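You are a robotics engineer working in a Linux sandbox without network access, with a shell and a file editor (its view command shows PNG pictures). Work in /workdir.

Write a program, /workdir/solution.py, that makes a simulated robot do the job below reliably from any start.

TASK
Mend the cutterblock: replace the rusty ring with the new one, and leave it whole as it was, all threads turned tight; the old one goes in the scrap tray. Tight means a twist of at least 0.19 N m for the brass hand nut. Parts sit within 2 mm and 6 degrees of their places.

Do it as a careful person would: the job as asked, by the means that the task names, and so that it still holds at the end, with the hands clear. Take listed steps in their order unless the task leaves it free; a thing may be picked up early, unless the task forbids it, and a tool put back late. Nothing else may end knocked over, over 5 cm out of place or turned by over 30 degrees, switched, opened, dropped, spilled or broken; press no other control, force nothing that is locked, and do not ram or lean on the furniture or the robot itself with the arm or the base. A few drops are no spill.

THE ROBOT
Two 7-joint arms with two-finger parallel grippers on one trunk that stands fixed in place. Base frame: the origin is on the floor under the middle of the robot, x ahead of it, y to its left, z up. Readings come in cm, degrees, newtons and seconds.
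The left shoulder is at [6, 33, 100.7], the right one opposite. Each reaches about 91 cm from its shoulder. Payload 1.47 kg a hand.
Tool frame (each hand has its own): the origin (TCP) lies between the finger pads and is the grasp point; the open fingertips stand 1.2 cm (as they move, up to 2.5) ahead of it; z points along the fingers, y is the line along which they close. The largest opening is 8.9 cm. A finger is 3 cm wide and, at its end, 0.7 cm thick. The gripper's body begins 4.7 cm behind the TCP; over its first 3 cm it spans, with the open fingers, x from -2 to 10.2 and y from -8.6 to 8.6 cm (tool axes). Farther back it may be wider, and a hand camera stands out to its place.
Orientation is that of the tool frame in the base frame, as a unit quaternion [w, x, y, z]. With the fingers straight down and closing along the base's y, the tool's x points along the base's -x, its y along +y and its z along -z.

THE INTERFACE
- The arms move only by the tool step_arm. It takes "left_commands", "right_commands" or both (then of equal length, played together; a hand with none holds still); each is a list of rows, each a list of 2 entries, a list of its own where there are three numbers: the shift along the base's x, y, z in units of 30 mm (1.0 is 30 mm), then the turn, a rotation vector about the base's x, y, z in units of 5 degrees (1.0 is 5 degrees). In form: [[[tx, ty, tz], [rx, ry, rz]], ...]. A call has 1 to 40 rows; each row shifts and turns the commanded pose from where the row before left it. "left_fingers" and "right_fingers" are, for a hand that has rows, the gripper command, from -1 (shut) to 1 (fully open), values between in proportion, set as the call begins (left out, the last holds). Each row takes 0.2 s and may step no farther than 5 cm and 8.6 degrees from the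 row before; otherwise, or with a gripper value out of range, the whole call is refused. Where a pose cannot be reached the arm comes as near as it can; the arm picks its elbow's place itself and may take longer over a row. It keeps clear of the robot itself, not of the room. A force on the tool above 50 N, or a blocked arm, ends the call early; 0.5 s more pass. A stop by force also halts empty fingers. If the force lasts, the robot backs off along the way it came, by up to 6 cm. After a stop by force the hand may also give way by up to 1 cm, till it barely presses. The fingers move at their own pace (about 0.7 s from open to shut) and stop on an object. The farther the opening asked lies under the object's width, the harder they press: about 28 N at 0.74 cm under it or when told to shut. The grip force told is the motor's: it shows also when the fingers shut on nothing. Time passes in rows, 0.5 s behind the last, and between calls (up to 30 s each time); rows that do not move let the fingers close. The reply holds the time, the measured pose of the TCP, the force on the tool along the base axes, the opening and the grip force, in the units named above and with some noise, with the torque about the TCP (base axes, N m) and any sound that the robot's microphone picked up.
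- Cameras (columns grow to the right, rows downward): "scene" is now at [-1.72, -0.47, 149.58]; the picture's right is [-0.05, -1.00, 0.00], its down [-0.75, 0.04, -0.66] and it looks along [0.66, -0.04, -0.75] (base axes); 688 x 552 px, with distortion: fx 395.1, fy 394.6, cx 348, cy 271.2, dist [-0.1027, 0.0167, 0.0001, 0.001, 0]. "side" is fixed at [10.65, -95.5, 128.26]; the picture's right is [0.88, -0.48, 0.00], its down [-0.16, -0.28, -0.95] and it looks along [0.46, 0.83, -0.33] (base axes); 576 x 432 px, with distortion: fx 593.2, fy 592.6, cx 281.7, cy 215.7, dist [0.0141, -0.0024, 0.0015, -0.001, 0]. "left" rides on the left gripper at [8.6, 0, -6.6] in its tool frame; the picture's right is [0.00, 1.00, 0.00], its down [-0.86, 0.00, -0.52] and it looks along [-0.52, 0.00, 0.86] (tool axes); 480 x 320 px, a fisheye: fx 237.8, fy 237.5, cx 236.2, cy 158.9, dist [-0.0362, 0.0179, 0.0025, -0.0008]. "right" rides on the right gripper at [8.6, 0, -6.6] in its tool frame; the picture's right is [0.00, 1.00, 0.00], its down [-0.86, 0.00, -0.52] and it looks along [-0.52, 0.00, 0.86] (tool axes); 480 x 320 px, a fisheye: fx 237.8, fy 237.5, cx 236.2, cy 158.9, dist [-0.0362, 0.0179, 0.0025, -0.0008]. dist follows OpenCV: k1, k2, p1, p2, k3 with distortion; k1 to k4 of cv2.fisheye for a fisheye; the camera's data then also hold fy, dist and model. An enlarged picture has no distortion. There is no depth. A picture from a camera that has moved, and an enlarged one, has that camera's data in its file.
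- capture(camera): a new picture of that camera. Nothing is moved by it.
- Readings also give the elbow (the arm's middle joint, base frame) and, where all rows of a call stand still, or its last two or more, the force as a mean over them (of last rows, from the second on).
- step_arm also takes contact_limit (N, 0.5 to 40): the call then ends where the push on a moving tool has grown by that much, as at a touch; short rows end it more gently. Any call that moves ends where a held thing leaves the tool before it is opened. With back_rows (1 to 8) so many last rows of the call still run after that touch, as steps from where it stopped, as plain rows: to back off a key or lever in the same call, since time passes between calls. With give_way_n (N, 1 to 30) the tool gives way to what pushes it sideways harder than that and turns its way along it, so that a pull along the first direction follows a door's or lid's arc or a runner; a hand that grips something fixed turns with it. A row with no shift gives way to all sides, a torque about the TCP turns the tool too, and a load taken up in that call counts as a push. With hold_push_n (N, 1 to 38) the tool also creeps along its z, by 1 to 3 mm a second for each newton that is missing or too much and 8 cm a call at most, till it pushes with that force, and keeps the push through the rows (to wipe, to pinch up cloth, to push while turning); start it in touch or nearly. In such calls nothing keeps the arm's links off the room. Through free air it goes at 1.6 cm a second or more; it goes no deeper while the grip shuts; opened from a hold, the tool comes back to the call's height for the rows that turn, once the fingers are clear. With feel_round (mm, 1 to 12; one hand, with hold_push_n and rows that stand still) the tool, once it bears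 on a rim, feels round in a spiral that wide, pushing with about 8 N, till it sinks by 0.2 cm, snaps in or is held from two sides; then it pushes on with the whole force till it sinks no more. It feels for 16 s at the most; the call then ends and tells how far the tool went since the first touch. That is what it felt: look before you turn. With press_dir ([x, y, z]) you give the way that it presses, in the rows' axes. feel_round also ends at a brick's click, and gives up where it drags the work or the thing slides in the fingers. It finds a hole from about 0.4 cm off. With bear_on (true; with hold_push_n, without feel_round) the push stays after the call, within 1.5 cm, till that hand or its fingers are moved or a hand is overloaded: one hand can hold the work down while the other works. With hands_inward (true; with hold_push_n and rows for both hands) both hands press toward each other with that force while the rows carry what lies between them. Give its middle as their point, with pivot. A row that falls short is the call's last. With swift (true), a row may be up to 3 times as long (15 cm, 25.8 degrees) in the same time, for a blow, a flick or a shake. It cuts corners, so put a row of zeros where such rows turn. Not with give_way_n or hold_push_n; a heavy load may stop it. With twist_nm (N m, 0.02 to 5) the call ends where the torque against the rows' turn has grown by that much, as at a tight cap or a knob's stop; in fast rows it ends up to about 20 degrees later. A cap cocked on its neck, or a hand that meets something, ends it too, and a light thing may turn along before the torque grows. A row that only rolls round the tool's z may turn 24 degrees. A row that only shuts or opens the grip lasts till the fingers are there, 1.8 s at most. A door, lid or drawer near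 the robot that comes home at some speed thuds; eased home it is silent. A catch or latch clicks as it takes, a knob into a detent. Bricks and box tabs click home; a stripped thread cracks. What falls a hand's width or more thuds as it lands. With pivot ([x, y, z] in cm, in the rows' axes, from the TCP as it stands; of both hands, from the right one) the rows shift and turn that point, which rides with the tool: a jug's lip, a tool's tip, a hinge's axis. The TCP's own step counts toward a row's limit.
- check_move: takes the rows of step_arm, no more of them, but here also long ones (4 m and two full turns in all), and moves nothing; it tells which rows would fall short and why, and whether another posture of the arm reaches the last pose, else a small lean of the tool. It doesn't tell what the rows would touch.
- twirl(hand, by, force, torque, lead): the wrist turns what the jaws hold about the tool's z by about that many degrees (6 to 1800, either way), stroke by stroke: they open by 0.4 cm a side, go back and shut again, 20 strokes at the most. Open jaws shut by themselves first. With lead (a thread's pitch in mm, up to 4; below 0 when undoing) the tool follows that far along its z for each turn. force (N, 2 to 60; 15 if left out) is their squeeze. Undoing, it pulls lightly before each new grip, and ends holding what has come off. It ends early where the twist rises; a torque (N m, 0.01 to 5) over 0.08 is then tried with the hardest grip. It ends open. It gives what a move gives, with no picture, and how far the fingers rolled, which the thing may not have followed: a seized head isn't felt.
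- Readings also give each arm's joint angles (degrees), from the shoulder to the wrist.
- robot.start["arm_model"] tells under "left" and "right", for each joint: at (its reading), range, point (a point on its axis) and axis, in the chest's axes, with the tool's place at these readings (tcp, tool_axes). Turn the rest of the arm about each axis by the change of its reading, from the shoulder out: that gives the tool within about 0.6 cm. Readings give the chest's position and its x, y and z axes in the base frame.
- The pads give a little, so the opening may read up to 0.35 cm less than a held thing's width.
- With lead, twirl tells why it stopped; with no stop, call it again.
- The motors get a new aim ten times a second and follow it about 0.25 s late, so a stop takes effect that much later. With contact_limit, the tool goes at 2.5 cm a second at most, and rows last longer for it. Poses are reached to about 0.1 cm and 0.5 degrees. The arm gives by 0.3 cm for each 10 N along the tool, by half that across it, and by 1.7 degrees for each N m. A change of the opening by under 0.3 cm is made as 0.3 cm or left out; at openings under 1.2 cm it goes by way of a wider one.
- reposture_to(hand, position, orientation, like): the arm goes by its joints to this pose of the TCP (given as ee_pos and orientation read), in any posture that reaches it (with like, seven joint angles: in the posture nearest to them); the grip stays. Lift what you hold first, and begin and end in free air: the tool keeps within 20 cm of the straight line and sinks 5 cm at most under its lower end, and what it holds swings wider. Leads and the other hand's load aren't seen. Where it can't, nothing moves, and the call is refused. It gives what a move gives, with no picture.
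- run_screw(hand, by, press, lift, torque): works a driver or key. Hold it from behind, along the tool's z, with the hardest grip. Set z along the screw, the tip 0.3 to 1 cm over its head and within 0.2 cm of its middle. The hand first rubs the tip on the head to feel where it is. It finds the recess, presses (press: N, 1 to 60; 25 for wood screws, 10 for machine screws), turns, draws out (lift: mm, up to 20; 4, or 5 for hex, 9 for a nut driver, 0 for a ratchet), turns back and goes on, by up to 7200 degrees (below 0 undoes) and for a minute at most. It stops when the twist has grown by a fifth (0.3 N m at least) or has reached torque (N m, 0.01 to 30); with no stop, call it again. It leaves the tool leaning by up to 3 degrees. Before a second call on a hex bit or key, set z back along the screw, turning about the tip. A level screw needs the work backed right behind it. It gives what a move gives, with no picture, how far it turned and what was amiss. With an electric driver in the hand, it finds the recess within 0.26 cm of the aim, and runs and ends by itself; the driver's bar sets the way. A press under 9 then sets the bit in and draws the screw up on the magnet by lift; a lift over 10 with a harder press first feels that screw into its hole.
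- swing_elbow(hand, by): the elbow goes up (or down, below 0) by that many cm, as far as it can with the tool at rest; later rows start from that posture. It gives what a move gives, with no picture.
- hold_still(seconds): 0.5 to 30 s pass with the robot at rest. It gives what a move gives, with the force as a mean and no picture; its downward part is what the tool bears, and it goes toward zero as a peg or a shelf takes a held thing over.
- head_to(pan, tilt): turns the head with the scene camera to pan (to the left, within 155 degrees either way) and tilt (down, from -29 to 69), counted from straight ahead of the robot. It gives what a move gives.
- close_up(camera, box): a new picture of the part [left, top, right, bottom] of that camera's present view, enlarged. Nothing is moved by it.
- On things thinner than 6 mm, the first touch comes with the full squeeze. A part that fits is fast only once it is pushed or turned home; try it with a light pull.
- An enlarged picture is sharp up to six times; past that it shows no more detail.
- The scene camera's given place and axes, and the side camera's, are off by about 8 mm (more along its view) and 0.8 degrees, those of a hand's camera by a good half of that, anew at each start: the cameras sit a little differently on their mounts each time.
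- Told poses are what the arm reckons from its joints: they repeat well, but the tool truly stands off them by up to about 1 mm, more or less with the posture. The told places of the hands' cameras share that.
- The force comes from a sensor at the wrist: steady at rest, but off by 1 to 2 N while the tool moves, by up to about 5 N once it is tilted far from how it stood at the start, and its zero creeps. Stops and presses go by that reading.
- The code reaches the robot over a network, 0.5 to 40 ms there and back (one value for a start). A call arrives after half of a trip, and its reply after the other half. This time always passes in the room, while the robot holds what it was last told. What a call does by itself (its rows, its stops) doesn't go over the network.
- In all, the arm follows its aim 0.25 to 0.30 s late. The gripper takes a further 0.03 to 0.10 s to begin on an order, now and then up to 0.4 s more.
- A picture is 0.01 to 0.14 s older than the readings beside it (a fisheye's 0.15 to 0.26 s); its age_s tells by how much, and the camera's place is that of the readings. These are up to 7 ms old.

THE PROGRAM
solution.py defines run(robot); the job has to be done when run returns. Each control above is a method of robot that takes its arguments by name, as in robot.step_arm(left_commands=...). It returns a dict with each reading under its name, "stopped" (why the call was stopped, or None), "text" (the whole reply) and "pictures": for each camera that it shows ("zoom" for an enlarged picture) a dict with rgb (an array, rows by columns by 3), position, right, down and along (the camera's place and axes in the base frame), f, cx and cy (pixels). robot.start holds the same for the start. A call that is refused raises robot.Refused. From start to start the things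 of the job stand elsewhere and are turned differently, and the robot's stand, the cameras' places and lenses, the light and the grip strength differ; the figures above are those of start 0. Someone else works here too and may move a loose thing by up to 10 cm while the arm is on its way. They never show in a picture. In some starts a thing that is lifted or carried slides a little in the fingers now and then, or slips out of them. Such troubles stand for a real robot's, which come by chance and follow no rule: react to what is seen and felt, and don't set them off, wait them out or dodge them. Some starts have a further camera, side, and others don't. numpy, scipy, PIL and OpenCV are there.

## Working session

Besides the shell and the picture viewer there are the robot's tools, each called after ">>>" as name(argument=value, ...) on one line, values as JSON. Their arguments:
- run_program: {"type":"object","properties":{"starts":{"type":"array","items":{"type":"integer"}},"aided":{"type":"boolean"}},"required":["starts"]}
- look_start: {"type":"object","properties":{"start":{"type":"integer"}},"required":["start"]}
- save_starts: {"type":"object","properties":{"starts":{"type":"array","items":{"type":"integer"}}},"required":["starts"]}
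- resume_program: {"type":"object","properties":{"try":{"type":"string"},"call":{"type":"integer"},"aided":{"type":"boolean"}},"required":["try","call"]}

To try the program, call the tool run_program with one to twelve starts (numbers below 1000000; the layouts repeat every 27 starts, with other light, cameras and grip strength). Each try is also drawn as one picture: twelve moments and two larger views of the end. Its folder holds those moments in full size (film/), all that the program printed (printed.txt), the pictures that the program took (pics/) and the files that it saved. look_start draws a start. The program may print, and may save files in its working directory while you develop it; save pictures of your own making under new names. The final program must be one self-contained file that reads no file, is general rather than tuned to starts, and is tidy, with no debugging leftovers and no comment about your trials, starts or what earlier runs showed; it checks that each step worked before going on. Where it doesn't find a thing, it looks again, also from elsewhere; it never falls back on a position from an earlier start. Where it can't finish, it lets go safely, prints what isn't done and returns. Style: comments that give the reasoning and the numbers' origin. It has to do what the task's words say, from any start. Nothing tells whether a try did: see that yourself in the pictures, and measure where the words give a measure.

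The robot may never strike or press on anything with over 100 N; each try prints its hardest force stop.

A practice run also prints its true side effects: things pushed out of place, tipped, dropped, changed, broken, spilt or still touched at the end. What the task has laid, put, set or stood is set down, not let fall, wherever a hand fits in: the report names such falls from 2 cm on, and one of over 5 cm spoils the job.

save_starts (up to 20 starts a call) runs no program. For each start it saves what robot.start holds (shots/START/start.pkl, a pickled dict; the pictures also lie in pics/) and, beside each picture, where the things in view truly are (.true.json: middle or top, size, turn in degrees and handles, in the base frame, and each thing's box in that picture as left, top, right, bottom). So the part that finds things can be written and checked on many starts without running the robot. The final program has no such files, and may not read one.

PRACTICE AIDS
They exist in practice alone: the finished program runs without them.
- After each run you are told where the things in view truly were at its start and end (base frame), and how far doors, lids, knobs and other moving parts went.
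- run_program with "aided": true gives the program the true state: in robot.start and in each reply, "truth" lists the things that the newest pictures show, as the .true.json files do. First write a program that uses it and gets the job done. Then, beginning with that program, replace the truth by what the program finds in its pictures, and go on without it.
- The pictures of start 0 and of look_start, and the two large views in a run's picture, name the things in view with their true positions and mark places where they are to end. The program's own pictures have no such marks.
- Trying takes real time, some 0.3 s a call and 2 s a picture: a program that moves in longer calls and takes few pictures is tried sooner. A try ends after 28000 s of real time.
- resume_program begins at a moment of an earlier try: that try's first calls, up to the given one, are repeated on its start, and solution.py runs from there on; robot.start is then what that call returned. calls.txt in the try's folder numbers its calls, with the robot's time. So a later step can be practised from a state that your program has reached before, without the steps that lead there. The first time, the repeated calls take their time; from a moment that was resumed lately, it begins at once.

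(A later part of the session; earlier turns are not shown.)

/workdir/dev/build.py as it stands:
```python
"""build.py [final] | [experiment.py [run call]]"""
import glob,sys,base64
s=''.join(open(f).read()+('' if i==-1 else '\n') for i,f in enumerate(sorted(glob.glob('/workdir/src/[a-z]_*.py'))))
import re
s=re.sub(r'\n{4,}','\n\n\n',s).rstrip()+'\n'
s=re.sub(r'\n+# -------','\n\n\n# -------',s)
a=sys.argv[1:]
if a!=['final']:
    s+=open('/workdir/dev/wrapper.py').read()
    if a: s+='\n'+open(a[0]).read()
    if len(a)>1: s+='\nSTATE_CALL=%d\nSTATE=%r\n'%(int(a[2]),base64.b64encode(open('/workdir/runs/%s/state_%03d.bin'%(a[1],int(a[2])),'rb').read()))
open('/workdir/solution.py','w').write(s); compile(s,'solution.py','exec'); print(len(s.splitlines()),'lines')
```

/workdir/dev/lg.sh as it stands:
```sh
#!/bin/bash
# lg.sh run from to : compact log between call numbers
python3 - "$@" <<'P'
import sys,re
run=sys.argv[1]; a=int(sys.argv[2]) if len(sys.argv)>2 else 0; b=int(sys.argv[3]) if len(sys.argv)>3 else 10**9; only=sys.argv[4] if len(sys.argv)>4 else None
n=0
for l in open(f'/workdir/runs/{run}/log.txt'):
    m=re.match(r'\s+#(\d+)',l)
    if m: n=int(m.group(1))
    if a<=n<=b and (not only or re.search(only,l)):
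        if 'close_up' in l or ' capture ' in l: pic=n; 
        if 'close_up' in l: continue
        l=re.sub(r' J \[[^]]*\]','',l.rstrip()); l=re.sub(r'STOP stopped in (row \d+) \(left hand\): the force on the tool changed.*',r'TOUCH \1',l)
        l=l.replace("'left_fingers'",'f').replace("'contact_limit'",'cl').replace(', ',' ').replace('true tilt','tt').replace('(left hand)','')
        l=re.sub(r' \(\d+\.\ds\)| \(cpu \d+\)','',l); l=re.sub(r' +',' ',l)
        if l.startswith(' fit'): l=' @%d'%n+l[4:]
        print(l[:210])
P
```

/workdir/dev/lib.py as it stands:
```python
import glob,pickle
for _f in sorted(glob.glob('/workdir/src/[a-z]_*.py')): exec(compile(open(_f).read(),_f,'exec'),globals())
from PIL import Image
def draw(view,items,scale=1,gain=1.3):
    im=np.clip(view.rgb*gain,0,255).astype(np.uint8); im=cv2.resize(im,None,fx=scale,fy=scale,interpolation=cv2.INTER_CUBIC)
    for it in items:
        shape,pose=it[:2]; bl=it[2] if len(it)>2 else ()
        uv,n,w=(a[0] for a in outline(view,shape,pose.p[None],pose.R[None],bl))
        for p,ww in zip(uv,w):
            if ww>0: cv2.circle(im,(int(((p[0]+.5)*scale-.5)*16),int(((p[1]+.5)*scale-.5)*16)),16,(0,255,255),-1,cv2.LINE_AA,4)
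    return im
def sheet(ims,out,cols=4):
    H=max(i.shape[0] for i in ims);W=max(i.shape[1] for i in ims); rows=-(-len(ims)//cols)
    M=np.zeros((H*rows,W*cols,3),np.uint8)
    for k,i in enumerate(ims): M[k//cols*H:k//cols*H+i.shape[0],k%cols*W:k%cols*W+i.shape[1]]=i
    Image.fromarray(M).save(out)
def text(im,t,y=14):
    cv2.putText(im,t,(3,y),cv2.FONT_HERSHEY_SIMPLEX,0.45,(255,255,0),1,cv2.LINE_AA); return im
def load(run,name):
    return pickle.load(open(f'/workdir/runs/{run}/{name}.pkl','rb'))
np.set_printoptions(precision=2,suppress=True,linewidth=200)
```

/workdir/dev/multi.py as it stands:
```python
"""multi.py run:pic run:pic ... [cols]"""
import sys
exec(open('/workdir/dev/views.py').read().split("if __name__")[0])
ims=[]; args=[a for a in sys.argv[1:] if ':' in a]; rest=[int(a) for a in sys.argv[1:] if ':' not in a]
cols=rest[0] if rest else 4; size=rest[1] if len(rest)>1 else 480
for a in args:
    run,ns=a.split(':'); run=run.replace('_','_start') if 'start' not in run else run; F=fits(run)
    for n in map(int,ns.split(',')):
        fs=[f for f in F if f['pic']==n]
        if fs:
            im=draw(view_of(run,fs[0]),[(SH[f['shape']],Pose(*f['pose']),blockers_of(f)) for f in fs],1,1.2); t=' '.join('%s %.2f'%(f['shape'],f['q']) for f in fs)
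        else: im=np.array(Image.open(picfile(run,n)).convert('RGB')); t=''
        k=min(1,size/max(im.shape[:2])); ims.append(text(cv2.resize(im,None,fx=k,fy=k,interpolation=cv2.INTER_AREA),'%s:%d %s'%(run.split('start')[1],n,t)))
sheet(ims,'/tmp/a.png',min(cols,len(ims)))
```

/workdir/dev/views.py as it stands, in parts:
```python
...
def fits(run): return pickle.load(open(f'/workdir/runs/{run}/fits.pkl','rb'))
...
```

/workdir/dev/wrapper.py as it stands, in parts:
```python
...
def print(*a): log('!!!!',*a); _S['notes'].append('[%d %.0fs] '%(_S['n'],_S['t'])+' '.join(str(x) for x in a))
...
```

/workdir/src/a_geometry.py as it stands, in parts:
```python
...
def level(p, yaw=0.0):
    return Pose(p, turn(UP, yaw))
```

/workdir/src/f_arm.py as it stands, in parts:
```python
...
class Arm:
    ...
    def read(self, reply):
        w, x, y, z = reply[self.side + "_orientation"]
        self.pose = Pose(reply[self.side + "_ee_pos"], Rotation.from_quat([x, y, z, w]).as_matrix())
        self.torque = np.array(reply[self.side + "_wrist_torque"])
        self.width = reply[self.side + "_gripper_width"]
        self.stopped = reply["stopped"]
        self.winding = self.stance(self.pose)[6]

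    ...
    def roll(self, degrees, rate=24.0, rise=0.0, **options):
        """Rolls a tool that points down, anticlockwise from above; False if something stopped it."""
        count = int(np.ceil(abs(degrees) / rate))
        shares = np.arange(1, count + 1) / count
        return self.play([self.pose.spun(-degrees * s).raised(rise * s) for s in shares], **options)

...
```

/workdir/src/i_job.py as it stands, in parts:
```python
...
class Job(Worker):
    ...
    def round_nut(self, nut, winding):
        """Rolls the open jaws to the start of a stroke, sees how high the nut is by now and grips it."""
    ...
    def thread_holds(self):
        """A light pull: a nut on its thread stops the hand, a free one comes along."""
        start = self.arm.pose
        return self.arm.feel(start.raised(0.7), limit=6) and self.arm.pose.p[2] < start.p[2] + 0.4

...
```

```bash
cd /workdir && cat > /tmp/t.py <<'EOF'
exec(open('/workdir/dev/views.py').read().split("if __name__")[0])
for run in ('028_start47','028_start26','028_start54'):
  print(run,[(f['pic'],f['truth']['yaw'],f['truth']['centre'][2]) for f in fits(run) if f['shape']=='nut' and f['truth'] and f['pic']<130 and f['who']!='measure_stand'])
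EOF
python3 /tmp/t.py; grep -n "^ *\(8[7-9]\|9[01]\|10[7-9]\|11[5-7]\)[ :.]" runs/028_start47/calls.txt | cut -c1-260; python3 dev/multi.py 028_47:84,98,105,113 4 300; dev/lg.sh 028_start54 84 135 | cut -c1-170
```

```text
028_start47 [(34, -90.0, 88.1), (41, -90.0, 88.1), (48, -170.0, 88.3), (55, 110.0, 88.5), (62, 30.0, 88.6), (69, -51.0, 88.8), (76, -132.0, 88.9), (84, 149.0, 89.1), (98, 70.0, 89.2), (105, 70.0, 89.2), (113, 74.0, 89.2), (124, 89.0, 80.8)]
028_start26 [(34, -90.0, 88.1), (41, -90.0, 88.1), (48, -170.0, 88.3), (55, 110.0, 88.5), (62, 29.0, 88.6), (69, -51.0, 88.8), (76, -131.0, 88.9), (84, 149.0, 89.1), (95, 77.0, 80.9)]
028_start54 [(34, -90.0, 88.1), (41, -90.0, 88.1), (48, -169.0, 88.3), (55, 110.0, 88.5), (62, 31.0, 88.6), (69, -51.0, 88.8), (76, -132.0, 88.9), (84, 148.0, 89.1), (96, -147.0, 74.8), (101, -147.0, 74.8)]
87:87 137.9 s step_arm
88:88 139.7 s step_arm
89:89 140.9 s step_arm
90:90 142.2 s step_arm
91:91 143.2 s step_arm
107:107 161.2 s step_arm
108:108 164.2 s step_arm
109:109 165.7 s step_arm
115:115 173.6 s step_arm
116:116 176.6 s step_arm
117:117 179.2 s step_arm
 @84 inspect nut q 0.93 [69.6 16.91 89.32] yaw -92.0 tilt 0.2 | err [ 0.1 -0.08 -0.03] yaw -0.0 tt 0 brass hand nut
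 #85 132s 2 [69.57 16.91 91.09] F [-0.1 -0.3 0.3] T [0.04 -0.02 0.01] w 5.48
 #86 134s 1 {f: -1.0} [69.56 17.04 91.11] F [-0.2 2.2 0.4] T [0.28 0.04 0.03] w 4.19
 #87 137s 12 [69.56 16.93 91.24] F [-2.4 1.7 1.1] T [0.07 0.08 0.01] w 4.19
 #88 139s 6 {cl: 6} [69.63 16.87 91.9] F [-0.3 -0.3 -1.1] T [0.05 -0.05 0.0] w 4.19
 #89 140s 4 {cl: 12} [69.64 16.92 93.93] F [-0.1 -0.2 -1.3] T [0.03 -0.01 0.0] w 4.19
SET_DOWN
 #91 142s 15 [68.22 26.68 88.61] F [0.0 -0.2 0.4] T [0.04 -0.02 0.01] w 0.0 STOP stopped in row 9 : the held thing left the tool; the commanded pose is now the measured o
!!!! Trying again: the nut slipped out of the fingers
BACK_OFF
 #92 144s 1 {f: 0.24} [68.21 26.65 88.6] F [0.0 -0.2 0.3] T [0.03 -0.01 0.01] w 5.51
 #93 144s 1 {cl: 12} [68.21 26.65 88.6] F [0.0 -0.1 0.2] T [0.02 -0.01 0.01] w 5.51
PARK nut
FIND nut
 #94 147s 10 {f: 1.0} [69.59 16.94 92.95] F [-0.2 -0.1 0.6] T [0.02 -0.04 0.01] w 8.88
 @96 find_on_spindle nut q 0.50 [69.5 16.84 86.97] yaw -16.4 tilt 166.3 | err [ -4.75 -12.48 12.41] yaw 10.6 tt 180 brass hand nut
 #97 152s 10 {f: 1.0} [68.3 27.16 100.99] F [-0.2 -0.5 0.1] T [0.07 -0.05 0.0] w 8.88
 #99 capture left []
 @101 examine nut q 0.99 [74.45 29.29 74.74] yaw -26.6 tilt 179.6 | err [ 0.15 -0.01 0.19] yaw 0.4 tt 180 brass hand nut
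== state 101
PARK bearing
PICK bearing
 #103 157s 9 {f: 0.34} [69.55 16.88 91.9] F [-0.1 -0.3 0.2] T [0.04 -0.03 0.0] w 6.01
 @105 inspect bearing q 0.95 [69.57 16.92 86.45] yaw 0.1 tilt 0.2 | err [ 0.07 -0.08 -0.05] yaw -0.0 tt 0 guide bearing
 #107 160s 2 [69.55 16.91 91.87] F [0.0 -0.3 0.1] T [0.04 -0.02 0.01] w 6.01
 #108 162s 9 {cl: 6} [69.6 16.92 88.34] F [-0.1 -0.5 0.3] T [0.07 -0.02 0.0] w 6.01
 #109 164s 1 {f: -1.0} [69.51 16.95 88.34] F [-0.4 -0.4 0.1] T [0.05 -0.01 0.01] w 4.69
 #110 166s 8 {cl: 12} [69.58 16.93 91.92] F [0.0 -0.5 -0.7] T [0.07 -0.01 -0.01] w 4.69
SET_DOWN
 #112 169s 13 [60.03 32.55 82.59] F [0.0 -0.4 -0.8] T [0.06 -0.02 0.01] w 4.69
 #114 capture left []
 @116 measure_grip bearing q 0.96 [60.06 32.51 80.72] yaw 9.6 tilt 0.2 | err [ 0.06 -0.09 0.02] yaw -0.0 tt 0 guide bearing
 #117 175s 14 {cl: 5} [60.0 32.49 77.22] F [-0.1 -0.4 -0.8] T [0.07 -0.03 0.0] w 4.69
 #118 178s 16 {cl: 5} [60.07 32.49 76.56] F [0.1 -0.6 0.4] T [0.11 -0.02 0.0] w 4.69 TOUCH row 9
 #119 179s 1 {f: 0.34} [60.03 32.5 76.54] F [-0.1 -0.3 0.3] T [0.06 -0.02 0.0] w 5.91
 #120 180s 2 [60.01 32.48 80.02] F [-0.2 -0.5 0.1] T [0.08 -0.04 0.0] w 5.91
== state 120
PARK collar
PICK collar
 #122 184s 16 {f: 0.42} [69.53 16.99 90.64] F [0.0 -0.5 0.2] T [0.08 -0.02 0.0] w 6.34
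 @124 inspect collar q 0.77 [69.57 16.89 85.13] yaw 0.0 tilt 0.3 | err [ 0.07 -0.11 -0.07] yaw -50.0 tt 0 top collar
 #126 186s 2 [69.62 16.89 90.65] F [-0.2 -0.4 0.2] T [0.07 -0.05 0.01] w 6.34
 #127 189s 9 {cl: 6} [69.59 16.89 87.12] F [-0.2 -0.4 0.6] T [0.06 -0.03 0.01] w 6.34
 #128 190s 1 {f: -1.0} [69.54 16.88 87.16] F [-3.4 0.1 1.1] T [0.04 -0.04 0.01] w 5.02
 #129 193s 10 {cl: 12} [69.62 16.88 91.99] F [-0.2 -0.2 -1.2] T [0.04 -0.04 0.0] w 5.02
SET_DOWN
 #131 196s 15 [67.44 40.95 82.51] F [-0.2 -0.4 -1.3] T [0.06 -0.05 0.0] w 5.02
 #133 capture left []
 @135 measure_grip collar q 0.75 [67.49 40.91 80.5 ] yaw 17.2 tilt 0.5 | err [ 0.09 -0.09 -0.1 ] yaw -48.8 tt 0 top collar
```

View /tmp/a.png

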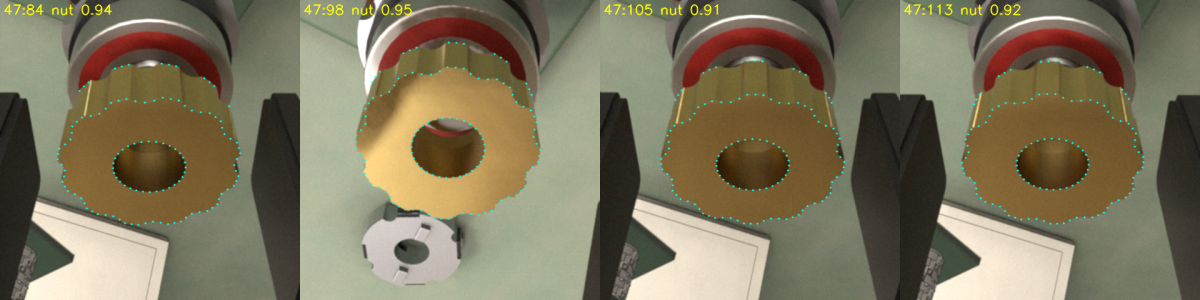

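```bash
cd /workdir && cat > dev/e_jam.py <<'EOF'
def experiment(job):
    nut=job.args[0]; nut.pose=level([69.58,16.92,89.44],-170.4); a=job.arm
    job.round_nut(nut,180); idle=a.torque[2]
    def series(deg,n,most=0.3):
        T=[]
        for i in range(n):
            a.roll(deg); T.append('%.2f'%(a.torque[2]-idle))
            if abs(a.torque[2]-idle)>most: break
        print(deg,' '.join(T),a.pose.p)
    series(2,6); series(-3,8); series(-15,4); series(3,4); series(15,6)
    print(job.thread_holds(),a.pose.p)
EOF
python3 dev/build.py dev/e_jam.py 028_start47 30
```

```text
2009 lines
```

>>> resume_program(try="028_start47", call=94, aided=true)

```text
start 47: the program ran to its end; ended at 181 s after 39 calls; force stops 0; side effects: sh nut is still touched; picture: runs/029_start47/film.png
truly, at the start (base frame, cm): ring middle [69.5, 17.0, 77.1], turned -70.0 degrees; ring middle [69.5, 17.0, 78.5], turned -50.0 degrees; ring middle [69.5, 17.0, 79.9], turned -30.0 degrees; ring middle [69.5, 17.0, 81.3], turned -10.0 degrees; ring middle [75.9, 0.3, 74.9], turned 77.0 degrees; ring middle [69.5, 17.0, 84.1], turned 30.0 degrees; top collar middle [69.5, 17.0, 85.2], turned 50.0 degrees; guide bearing middle [69.5, 17.0, 86.5], turned -90.0 degrees; brass hand nut middle [69.5, 17.0, 88.1], turned -90.0 degrees; rusty ring middle [69.5, 17.0, 82.7], turned 10.0 degrees; scrap tray top [59.6, -10.6, 74.4], turned -77.0 degrees; scrap tray middle [59.6, -10.6, 75.2], turned -77.0 degrees
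truly, at the end (base frame, cm): ring middle [69.5, 17.0, 77.1], turned -70.0 degrees; ring middle [69.5, 17.0, 78.5], turned -50.0 degrees; ring middle [69.5, 17.0, 79.9], turned -30.0 degrees; ring middle [69.5, 17.0, 81.3], turned -10.0 degrees; ring middle [75.9, 0.3, 74.9], turned 77.0 degrees; ring middle [69.5, 17.0, 84.1], turned 30.0 degrees; top collar middle [69.5, 17.0, 85.2], turned 50.0 degrees; guide bearing middle [69.5, 17.0, 86.5], turned -89.0 degrees; brass hand nut middle [69.5, 16.8, 89.8], turned 91.0 degrees; rusty ring middle [69.5, 17.0, 82.7], turned 10.0 degrees; scrap tray top [59.6, -10.6, 74.4], turned -77.0 degrees; setting stand middle [69.5, 17.0, 81.2], turned -90.0 degrees; leaflet middle [101.5, 8.5, 87.3], turned -91.0 degrees; scrap tray middle [59.6, -10.6, 75.2], turned -77.0 degrees; grooved post middle [58.5, -55.5, 82.3], turned -90.0 degrees; grooved post middle [58.5, -60.5, 82.3], turned 0.0 degrees
[46 162s] 2 -0.04 -0.40 [69.61 16.98 91.29]
[54 168s] -3 0.06 0.06 0.06 0.07 0.06 0.08 0.07 0.07 [69.61 16.94 91.27]
[58 171s] -15 0.07 0.07 0.08 0.05 [69.52 16.89 91.22]
[62 174s] 3 -0.01 -0.01 -0.02 0.00 [69.53 16.9  91.22]
[68 179s] 15 0.04 -0.02 -0.02 -0.03 0.00 0.01 [69.62 16.98 91.27]
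[69 181s] False [69.59 16.85 91.89]
calls 69 robot 181 s real 96 s cpu 2 s
```

```bash
cd /workdir && python3 dev/multi.py 028_54:266,269 028_26:263 028_47:248,251,294 3 400; dev/lg.sh 028_start54 260 272 "fit"; python3 dev/stats.py 028 | grep " n="
```

```text
 @266 measure_grip bearing q 0.96 [69.61 16.89 90.01] yaw -4.2 tilt 0.2 | err [ 0.01 -0.11 -0.09] yaw -0.0 tt 0 guide bearing
 @266 measure_base collar q 0.62 [69.58 16.96 85.18] yaw 55.1 tilt 0.0 | err [ 0.08 -0.04 -0.02] yaw 5.1 tt 0 top collar
examine          nut      n=  4 q min 0.78 med 0.98 max err [0.16 0.13 0.19 0.51 0.3 ]
examine          ring     n= 26 q min 0.84 med 0.87 max err [0.2  0.17 0.15 1.02 0.89]
find_on_spindle  nut      n=  1 q min 0.97 med 0.97 max err [0.   0.14 0.   0.09 0.25]
inspect          bearing  n= 36 q min 0.94 med 0.96 max err [0.13 0.18 0.1  0.45 0.  ]
inspect          collar   n= 36 q min 0.74 med 0.87 max err [ 0.18  0.19  0.12  0.5  54.  ]
inspect          nut      n=200 q min 0.87 med 0.95 max err [0.16 0.19 0.14 0.48 0.84]
inspect          ring     n= 85 q min 0.68 med 0.85 max err [0.16 0.17 0.14 1.62 0.64]
measure_base     bearing  n= 17 q min 0.78 med 0.97 max err [0.14 0.15 0.09 0.   0.  ]
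measure_base     collar   n= 12 q min 0.62 med 0.74 max err [0.12 0.19 0.09 0.   5.14]
measure_base     ring     n= 73 q min 0.67 med 0.81 max err [0.16 0.19 0.09 0.   0.65]
measure_grip     bearing  n= 24 q min 0.92 med 0.95 max err [0.13 0.18 0.09 0.77 0.  ]
measure_grip     collar   n= 24 q min 0.75 med 0.91 max err [ 0.13  0.18  0.11  0.76 52.84]
measure_grip     nut      n= 32 q min 0.86 med 0.93 max err [0.13 0.19 0.14 0.74 0.64]
measure_grip     ring     n= 65 q min 0.67 med 0.85 max err [0.18 0.16 0.14 0.99 0.95]
measure_stand    nut      n= 48 q min 0.90 med 0.95 max err [0.98 0.86 0.71 0.   0.63]Traceback (most recent call last):
  File "/workdir/dev/multi.py", line 12, in <module>
    else: im=np.array(Image.open(picfile(run,n)).convert('RGB')); t=''
                                 ~~~~~~~^^^^^^^
  File "<string>", line 9, in picfile
ValueError: 269 is not in list
```

View /tmp/a.png

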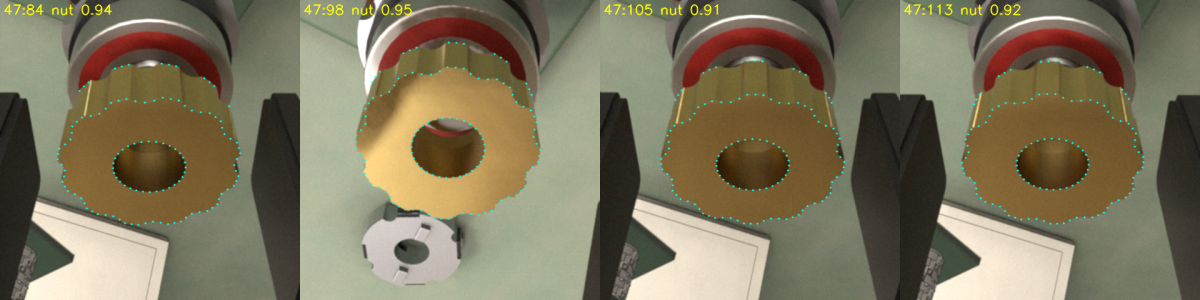

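```bash
cd /workdir && python3 dev/multi.py 028_54:266,124 028_26:263 028_47:248,251,294 3 400
```

```text
(no output)
```

View /tmp/a.png

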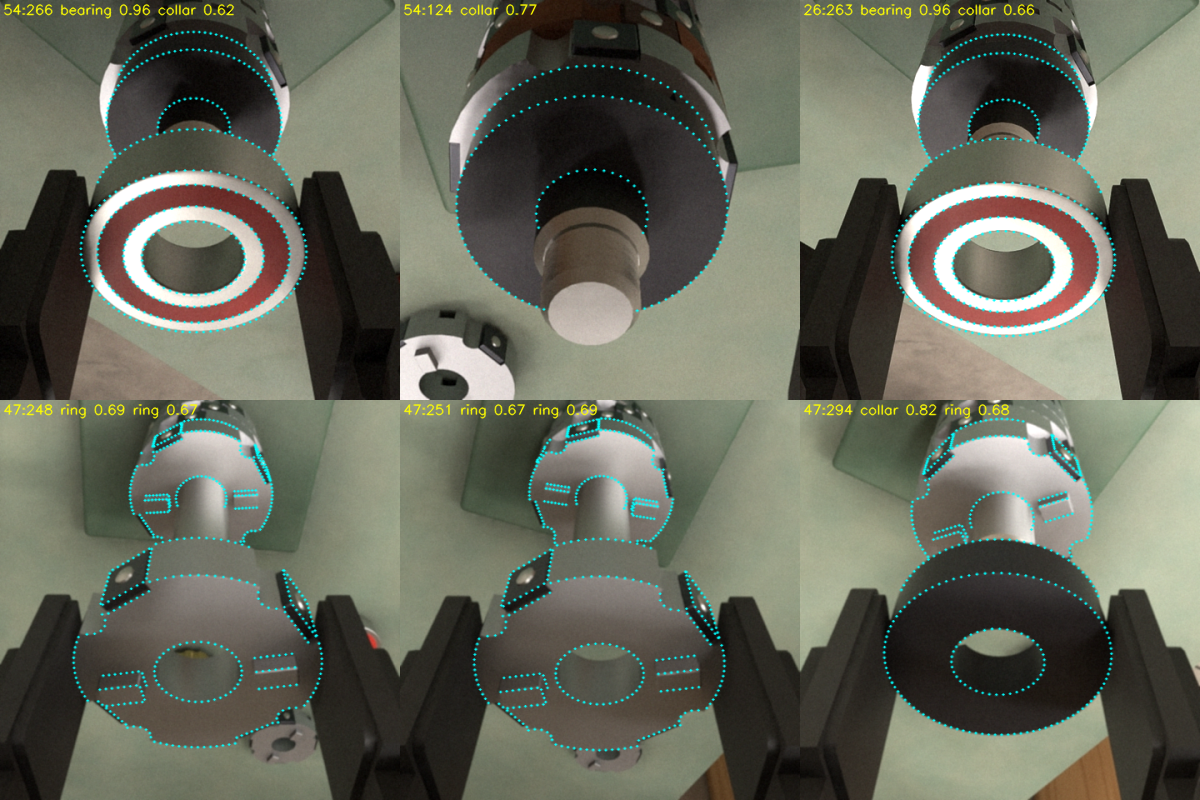

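```bash
cd /workdir && wc -l src/*.py && cat src/i_job.py
```

```text
  149 src/a_geometry.py
  157 src/b_parts.py
  227 src/c_vision.py
  108 src/d_finding.py
  167 src/e_bench.py
  186 src/f_arm.py
  141 src/g_plans.py
  312 src/h_looking.py
  452 src/i_job.py
 1899 total

# ---------------------------------------------------------------- the job

STROKE = WINDINGS[1] - WINDINGS[0]
TIGHT = 0.30            # N m: well over the 0.19 asked, and about what the nut had before
# A part is down in its place, or rests on the dogs, when it is less than this above its place.
SEATED, ON_THE_DOGS = 0.5 * DOG_HEIGHT, 1.5 * DOG_HEIGHT
# Tilts to set a part down at, the best first. It stands on its edge only within 16 degrees of 90;
# set down beyond that, it tips onto a face.
RIGHT_WAY_UP = (0, 30, 60, 70, 90, 180)
EITHER_WAY_UP = (0, 180, 90)
TAKE_APART, SCRAP = "take the cutterblock apart", "lay the rusty ring in the scrap tray"
BUILD_UP, TIGHTEN = "put the new ring and the other parts on", "tighten the nut"


def differ(grip, other):
    """Whether two grips differ by more than the hand can make up for in passing."""
    return np.linalg.norm(grip.p - other.p) > 0.7 or angle_between(grip.axis, other.axis) > 8


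class Job(Worker):
    """Takes the cutterblock apart down to the rusty ring and builds it up again."""

    def __init__(self, robot):
        super().__init__(robot)
        self.to_do = [TAKE_APART, SCRAP, BUILD_UP, TIGHTEN]
        self.nut_height = None      # of the nut's middle on the whole block

    def persist(self, step, *arguments):
        """Repeats a step after a trouble; each step starts from whatever state it finds."""
        for _ in range(8):
            try:
                return step(*arguments)
            except (Trouble, self.robot.Refused) as trouble:
                print("Trying again:", trouble)
                self.back_off()
        raise Stuck("the same step failed again and again")

    def back_off(self):
        """Draws the hand straight up into free air; empty jaws open first."""
        if not self.held and self.arm.width < FULLY_OPEN - 1:
            self.arm.grip(self.arm.width + FINGER_ROOM if self.arm.width > 3 else 5.5)
        try:
            self.feel(self.plan.clear_above(self.arm.pose, self.hand()), step=0.4, limit=12)
        except Trouble as trouble:
            print("While backing off,", trouble)

    def clasp(self, part):
        """Shuts the jaws on a part that is between them."""
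        self.arm.grip(0)
        if not self.jaws_hold(part):
            self.arm.grip(2 * part.shape.radius + FINGER_ROOM)
            raise Trouble("the jaws didn't close on the " + part.name)

    def take_up(self, part, pose):
        """Notes that the jaws have the part, which was at that pose; they centre it between them."""
        self.grip = self.arm.pose.inverse() @ pose
        self.grip.p[1] = 0
        self.held, part.pose = part, None

    def release(self):
        part, self.held = self.held, None
        part.pose = self.arm.pose @ self.grip
        part.last_seen = part.pose.p
        self.arm.grip(2 * part.shape.radius + FINGER_ROOM)
        self.go(self.plan.clear_above(self.arm.pose, self.hand(), 3.5))

    def reach_round(self, part, lean=0, either_face=False):
        """Brings the open jaws round a part, after a last look from just over it."""
        opening = 2 * part.shape.radius + FINGER_ROOM
        for _ in range(5):
            if part.pose is None:
                self.find(part)
            tool, hover = self.plan.grasp(part, lean, either_face)
            self.travel(hover, opening)
            if not self.inspect(part):
                if not (self.on_spindle(part.pose.p) and self.find_stand(part)):
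                    part.pose = None
                continue
            tool, hover = self.plan.grasp(part, lean, either_face)
            if apart(hover.p, self.arm.pose.p) < 1.5 and hover.angle_to(self.arm.pose) < 25:
                self.go(hover)
                if self.feel(tool, step=0.4, limit=6):
                    raise Trouble("the fingers met something at the " + part.name)
                return
        raise Trouble("the " + part.name + " doesn't stay in sight")

    def pick(self, part, lean=0, either_face=False):
        if part.pose is None:
            self.find(part)
        if part.shape is NUT and self.on_spindle(part.pose.p) and part.pose.tilt < 8:
            self.unscrew(part)
        else:
            self.reach_round(part, lean, either_face)
            self.clasp(part)
            self.take_up(part, part.pose)
        self.lift_clear()

    def lift_clear(self):
        # A ring's weight and its rubbing on the spindle come to about 5 N.
        if self.feel(self.plan.clear_above(self.arm.pose, self.hand(), 2.0), step=0.5, limit=12):
            part = self.held
            self.feel(self.arm.pose.raised(-0.3))
            self.release()
            raise Trouble("the " + part.name + " caught on something")

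    def measure_grip(self, view=None):
        """Sees how the part sits in the jaws: it may have slid or tipped between the pads."""
        shape, tool = self.held.shape, self.arm.pose
        view = view or self.eye.close((tool @ self.grip).p, shape.radius + 1)
        places = tool.apply(self.grip.p + lattice(span(1.2, 0.15), [0], span(0.9, 0.15)))
        axes = np.array([tool.R @ turn(SIDE, a) @ self.grip.R for a in span(30, 6)])
        pose, quality = fit(view, shape, places, 0.15, axes, ANYHOW)
        if quality > GOOD_FIT:
            self.grip = tool.inverse() @ pose
        return quality > GOOD_FIT

    def lower_onto(self, tool):
        """Lowers the held part till it touches, about at that tool pose, and lets go."""
        planned = self.grip
        if self.measure_grip() and differ(self.grip, planned):
            raise Trouble("the " + self.held.name + " has slid in the fingers")
        early = self.feel(tool.raised(0.7), step=0.4, limit=5)
        if early and self.arm.pose.p[2] > tool.p[2] + 1.0:
            raise Trouble("something is in the way under the " + self.held.name)
        if not early and not self.feel(tool.raised(-1.2), limit=5):
            raise Trouble("there is nothing under the " + self.held.name)
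        self.release()

    def set_down(self, rests=EITHER_WAY_UP):
        """Sets the held part down on a free place, as nearly upright as its grip allows."""
        part = self.held
        square = abs(grip_lean(self.grip)) < 15
        # With a tipped grip a fingertip may meet the bench first; the part then settles by a few mm.
        for rest, least in lattice(rests, [0.05, -0.6]):
            for spot in self.plan.spots(9 if square else 15):
                for tool in islice(self.plan.placings(part, self.grip, spot, [rest], least), 4):
                    hover = self.plan.clear_above(tool, self.hand(), 6)
                    if self.plan.can_get_to(tool, hover, self.hand()):
                        self.travel(hover)
                        self.look()
                        if self.bench.room()[cell_of(spot)] < 4.5:
                            raise Trouble("the place for the " + part.name + " is no longer free")
                        self.lower_onto(tool)
                        if rest % 180:      # it will have tipped or rolled
                            part.pose = None
                        return
        raise Trouble("there is no place for the " + part.name)

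    def park(self, part):
        """Takes a part off the spindle and lays it aside. One that fell onto the bench may stay there."""
        if not self.held:
            if part.pose is None:
                self.find(part)
            if not self.on_spindle(part.pose.p) and self.bench.outside_tray(part.pose.p) > 0:
                return
            self.pick(part, either_face=True)
        self.set_down()

    def fetch(self, part, lean=0, either_face=False):
        """Gets a part into the hand at that lean, by setting it down and taking it anew as often as needed.

        One that lies far off is brought nearer. One that lies upside down is taken with the
        hand leaning one way and set down with it leaning the other: that turns it by up to 110 degrees.
        """
        for _ in range(5):
            if not self.held:
                self.pick(part, lean, either_face)
            if abs(wrap(grip_lean(self.grip) - lean, 180 if either_face else 360)) < 8:
                return
            self.measure_grip()
            self.set_down(EITHER_WAY_UP if either_face else RIGHT_WAY_UP)
        raise Trouble("the " + part.name + " can't be held as needed")

    def round_nut(self, nut, winding):
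        """Rolls the open jaws to the start of a stroke, sees how high the nut is by now and grips it."""
        if apart(self.arm.pose.p, nut.pose.p) > 0.5 or self.arm.pose.p[2] > nut.pose.p[2] + 2.3:
            self.reach_round(nut)
        self.arm.grip(2 * NUT.radius + FINGER_ROOM)
        self.arm.roll(winding - self.arm.winding)
        if not self.inspect(nut):
            raise Trouble("the nut isn't between the jaws")
        self.go(self.arm.posed(nut.pose.p + UP * (tips_ahead(2 * NUT.radius) - NUT.half), winding))
        self.clasp(nut)

    def thread_holds(self):
        """A light pull: a nut on its thread stops the hand, a free one comes along."""
        start = self.arm.pose
        return self.arm.feel(start.raised(0.7), limit=6) and self.arm.pose.p[2] < start.p[2] + 0.4

    def unscrew(self, nut):
        for _ in range(14):
            self.round_nut(nut, WINDINGS[0])
            grip = self.arm.pose.inverse() @ nut.pose
            self.arm.roll(STROKE, rise=STROKE / 360 * PITCH)
            nut.pose = self.arm.pose @ grip
            # Off its thread the nut would only balance on the tip, so it is tried before each new grip.
            if nut.pose.p[2] > self.nut_height + THREAD - 0.3 and not self.thread_holds():
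                self.take_up(nut, self.arm.pose @ grip)
                return
        raise Stuck("the nut doesn't come off")

    def is_rusty(self, ring):
        """Looks at the ring that is now uppermost; this also gives its turn."""
        self.travel(self.plan.clear_above(self.over_stack(), self.hand()), FULLY_OPEN)
        view = self.eye.close(ring.pose.p, RING.radius + 1)
        self.measure_base(view)
        return ring.shares(view, ring.pose)[RUSTY].sum() > 0.4

    def uncover(self, part, name, shape, colours):
        """The part is about to come off: the one beneath it becomes the base."""
        height = part.pose.p[2] - part.shape.below - shape.half
        self.bench.base = Part(name, shape, colours, level(at_height(self.bench.stand.p, height)))
        self.bench.parts.append(part)
        return self.bench.base

    def dismantle(self, nut):
        """Lays the parts aside down to the rusty ring; gives them, from the top, and that ring."""
        self.nut_height = nut.pose.p[2]
        bearing = self.uncover(nut, "bearing", BEARING, RUSTY)
        bearing.pose = bearing.pose.raised(-0.1)      # the nut's foot is that much longer than it looks
        self.persist(self.park, nut)
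        # The leaflet's order: nut, bearing, collar, then six rings.
        collar = self.uncover(bearing, "collar", COLLAR, STEEL)
        self.persist(self.park, bearing)
        ring = self.uncover(collar, "ring", RING, STEEL + RUSTY)
        self.persist(self.park, collar)
        removed = [nut, bearing, collar]
        for count in range(6):
            rusty = self.persist(self.is_rusty, ring)
            if count == 0 and collar.pose is not None:      # the collar's slot lay along this ring's dogs
                collar.pose = collar.pose.spun(ring.pose.yaw)
            beneath = self.uncover(ring, "ring", RING, STEEL + RUSTY)
            if rusty:
                ring.name, ring.colours = "rusty ring", RUSTY
                return removed, ring
            ring.colours = STEEL
            self.persist(self.park, ring)
            removed.append(ring)
            ring = beneath
        raise Stuck("no ring is rusty")

    def in_tray(self, ring):
        return self.bench.outside_tray(ring.pose.p) < -RING.radius and ring.pose.p[2] < self.bench.z + 1.7

    def tray_placings(self, ring, grip):
        return self.plan.placings(ring, grip, self.bench.tray.p + UP * TRAY_FLOOR, [0, 180])

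    def scrap(self, ring):
        if not self.held:
            self.find_tray([self.bench.tray.p])
            if ring.pose is None or not (self.on_spindle(ring.pose.p) or self.examine(ring, ring.pose.p)):
                self.find(ring)
            if self.in_tray(ring):
                return
        # A far tray is reached only by a leaning hand, and the ring has to be taken with that lean.
        if not self.held or not any(self.tray_placings(ring, self.grip)):
            lean = next((lean for lean in range(0, 56, 5) if any(
                self.arm.reaches(tool.raised(6), 2.0)
                for tool in self.tray_placings(ring, grip_on(RING, lean, SHIFTS[min(3, (lean + 14) // 15)])))), None)
            if lean is None:
                raise Stuck("the scrap tray is out of reach")
            self.fetch(ring, lean, either_face=True)
        for tool in islice(self.tray_placings(ring, self.grip), 8):
            hover = self.plan.clear_above(tool, self.hand(), 4.5)
            if self.plan.can_get_to(tool, hover, self.hand()):
                break
        else:
            self.set_down()
            raise Trouble("the rusty ring can't be laid in the tray with this grip")
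        self.travel(hover)
        view = self.look()
        tray = refine(view, TRAY, self.bench.tray, ON_A_PLANE, (), (0.4, 0.2))
        if evidence(view, TRAY, tray.p[None], tray.R[None], 0.05)[0] <= 0 or apart(tray.p, self.bench.tray.p) > 1.2:
            self.find_tray([tray.p])
            raise Trouble("the scrap tray wasn't where it had been")
        self.lower_onto(tool)
        if not self.inspect(ring):
            ring.pose = None
        if ring.pose is None or not self.in_tray(ring):
            raise Trouble("the rusty ring doesn't lie in the tray")

    def measure_base(self, view):
        """Sees the uppermost part on the spindle, past whatever the hand holds."""
        base, blockers = self.bench.base, self.bench.spindle()
        if self.held:
            held = self.held.shape
            blockers.append((self.arm.pose @ self.grip, held.radius + 0.05, -held.below, held.above))
        pose, quality = fit(view, base.shape, *around(view, base.pose.p, 0.7), base.pose.R[None], ON_A_PLANE, blockers)
        if quality < GOOD_FIT:
            self.find_stand(base)
            raise Trouble("the " + base.name + " wasn't seen on the spindle")
        self.move_stand(flat(pose.p - self.bench.stand.p))
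        base.pose = pose

    def over_seat(self, part):
        """The tool pose that holds the part level over the spindle, turned to the dogs beneath."""
        place = self.bench.stand.p + UP * (SPINDLE_TOP + part.shape.below + 1.1)
        if part.shape in (RING, COLLAR):
            yaws = self.bench.base.pose.yaw - (SLOT_ANGLE if part.shape is RING else 0) + np.array([0, 180])
            tools = [level(place, yaw) @ self.grip.inverse() for yaw in yaws]
            return min(tools, key=lambda tool: abs(self.arm.stance(tool)[6] - 180))
        winding = WINDINGS[1] if part.shape is NUT else np.clip(self.arm.winding, *WINDINGS)
        return Pose(place, (self.arm.posed(place, winding) @ self.grip).aligned(UP).R) @ self.grip.inverse()

    def line_up(self, part):
        """Holds the part over the spindle and corrects by pictures that show both."""
        self.travel(self.over_seat(part))
        for _ in range(4):
            view = self.eye.close([(self.arm.pose @ self.grip).p, self.bench.base.pose.p], RING.radius + 0.3)
            seen = self.measure_grip(view)
            if not seen or differ(self.grip, grip_on(part.shape)):
                self.set_down(RIGHT_WAY_UP)
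                raise Trouble("the " + part.name + " has slid in the fingers")
            self.measure_base(view)
            before, tool = self.arm.pose, self.over_seat(part)
            self.go(tool)
            if np.linalg.norm(tool.p - before.p) < 0.3 and tool.angle_to(before) < 4:
                return tool
        raise Trouble("the " + part.name + " can't be lined up with the spindle")

    def is_seated(self, part):
        return (part.pose is not None and self.on_spindle(part.pose.p) and part.pose.tilt < 4
                and abs(part.pose.p[2] - self.seat(part)) < SEATED)

    def gap_to_seat(self):
        return (self.arm.pose @ self.grip).p[2] - self.seat(self.held)

    def slide_down(self, tool):
        """Lowers the held part along the spindle from that pose, till it bears on the base or its dogs.

        The bore has only 0.3 mm of play below the spindle's shoulder, and a hard
        touch there would tip the part in the jaws. So the shoulder is passed
        slowly, and where the part rests on it, the hand feels round for the fit.
        """
        seat = self.seat(self.held)
        shoulder = self.bench.z + SPINDLE_SHOULDER + self.held.shape.below
        over_part = (tool.p - (tool @ self.grip).p)[2]
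        for height, step, limit in ((shoulder + 0.25, 0.3, 5), (shoulder - 0.4, 0.08, 4), (seat - 0.3, 0.2, 7)):
            if self.gap_to_seat() < max(height - seat, ON_THE_DOGS):
                continue
            touched = self.feel(Pose(at_height(tool.p, height + over_part), tool.R), step=step, limit=limit)
            if touched and self.gap_to_seat() > ON_THE_DOGS:
                self.arm.play([self.arm.pose] * 2, hold_push_n=3, feel_round=3)
                self.check_hold()
                tool = self.arm.pose

    def turn_held(self, degrees, **options):
        """Turns the held part about its axis, slowly enough for a slot to catch; False if it was stopped."""
        part = self.arm.pose @ self.grip
        angles = np.linspace(0, degrees, int(abs(degrees) / 1.5) + 2)[1:]
        free = self.arm.play([part.spun(angle) @ self.grip.inverse() for angle in angles], **options)
        self.check_hold()
        return free

    def find_dogs(self):
        """Turns the held part, lightly pressed, till its slot has dropped over the dogs and they stop it."""
        far, near = WINDINGS if self.arm.winding > 180 else WINDINGS[::-1]
        for winding in (self.arm.winding + 7 * np.sign(near - far), far, near):
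            degrees = winding - self.arm.winding
            if not self.turn_held(degrees, hold_push_n=5, twist_nm=0.15) and self.gap_to_seat() < SEATED:
                # The whole stack has turned along as far as its dogs' play allows: that is undone.
                self.turn_held(-np.sign(degrees) * DOG_PLAY * (self.seat(self.held) - self.bench.z - PLATE_TOP))
                return

    def put_on(self, part):
        if not self.held and part.pose is None:
            self.find(part)
        if not self.is_seated(part):
            self.fetch(part)
            self.slide_down(self.line_up(part))
            if part.shape.period and SEATED < self.gap_to_seat() < ON_THE_DOGS:
                self.find_dogs()
            if self.gap_to_seat() > SEATED:
                raise Trouble("the " + part.name + " stops short of its seat")
            self.release()
            if not self.inspect(part):
                part.pose = None
            if not self.is_seated(part):
                raise Trouble("the " + part.name + " doesn't sit on its seat")
        self.bench.parts.remove(part)
        self.bench.base = part

    def start_thread(self, nut):
        self.fetch(nut)
        tool = self.line_up(nut)
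        if not self.feel(tool.raised(-2.0), limit=5):
            raise Trouble("the nut doesn't meet the spindle")
        self.arm.roll(WINDINGS[0] - self.arm.winding, hold_push_n=4)
        self.check_hold()
        pose = self.arm.pose @ self.grip
        if not self.thread_holds():
            raise Trouble("the nut didn't take the thread")
        self.held, nut.pose = None, level(pose.p)

    def tighten(self, nut):
        for _ in range(14):
            self.round_nut(nut, WINDINGS[1])
            grip, idle = self.arm.pose.inverse() @ nut.pose, self.arm.torque[2]
            # Fast rows overrun a stop by 20 degrees, so the last 0.7 mm are turned slowly.
            fast = np.clip((nut.pose.p[2] - self.nut_height - 0.07) / PITCH * 360, 0, STROKE)
            free = all(self.arm.roll(-degrees, rate, -degrees / 360 * PITCH, twist_nm=0.1)
                       for degrees, rate in ((fast, 24), (STROKE - fast, 8)) if degrees > 1)
            while not free and abs(self.arm.torque[2] - idle) < TIGHT and self.arm.winding > WINDINGS[0] - 10:
                self.arm.roll(-3)
            nut.pose = self.arm.pose @ grip
            if abs(self.arm.torque[2] - idle) >= TIGHT:
                self.take_up(nut, nut.pose)
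                self.release()
                if not self.inspect(nut) or abs(nut.pose.p[2] - self.nut_height) > SEATED:
                    raise Stuck("the nut is tight before it is down in its place")
                return
        raise Stuck("the nut doesn't get tight")

    def do(self):
        self.persist(self.get_ready)
        nut, new = self.persist(self.survey)
        removed, rusty = self.dismantle(nut)
        self.to_do.remove(TAKE_APART)
        self.persist(self.scrap, rusty)
        self.to_do.remove(SCRAP)
        for part in [new] + removed[:0:-1]:
            self.persist(self.put_on, part)
        self.persist(self.start_thread, nut)
        self.to_do.remove(BUILD_UP)
        self.persist(self.tighten, nut)
        self.to_do.remove(TIGHTEN)
        self.to_do.append(SCRAP)        # someone may have been at the tray since
        self.persist(self.scrap, rusty)
        self.to_do.remove(SCRAP)

    def clear_away(self):
        """Sets down whatever is still held and takes the hand clear of the bench."""
        self.back_off()
        if self.held:
            self.set_down()
        self.travel(self.rest_pose(), FULLY_OPEN)

    def let_go(self):
        """The last resort: a part that is still held is lowered where it is, till it rests on something."""
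        if self.held and self.feel(Pose(at_height(self.arm.pose.p, self.bench.z), self.arm.pose.R), step=0.3):
            self.release()


def run(robot):
    job = Job(robot)
    for stage in (job.do, partial(job.persist, job.clear_away), partial(job.persist, job.let_go)):
        try:
            stage()
        except Exception as problem:    # whatever ends a stage, the hand still has to let go safely
            print("Stopped:", problem)
    print("Not done: " + "; ".join(job.to_do) if job.to_do else "The cutterblock is mended.")
```

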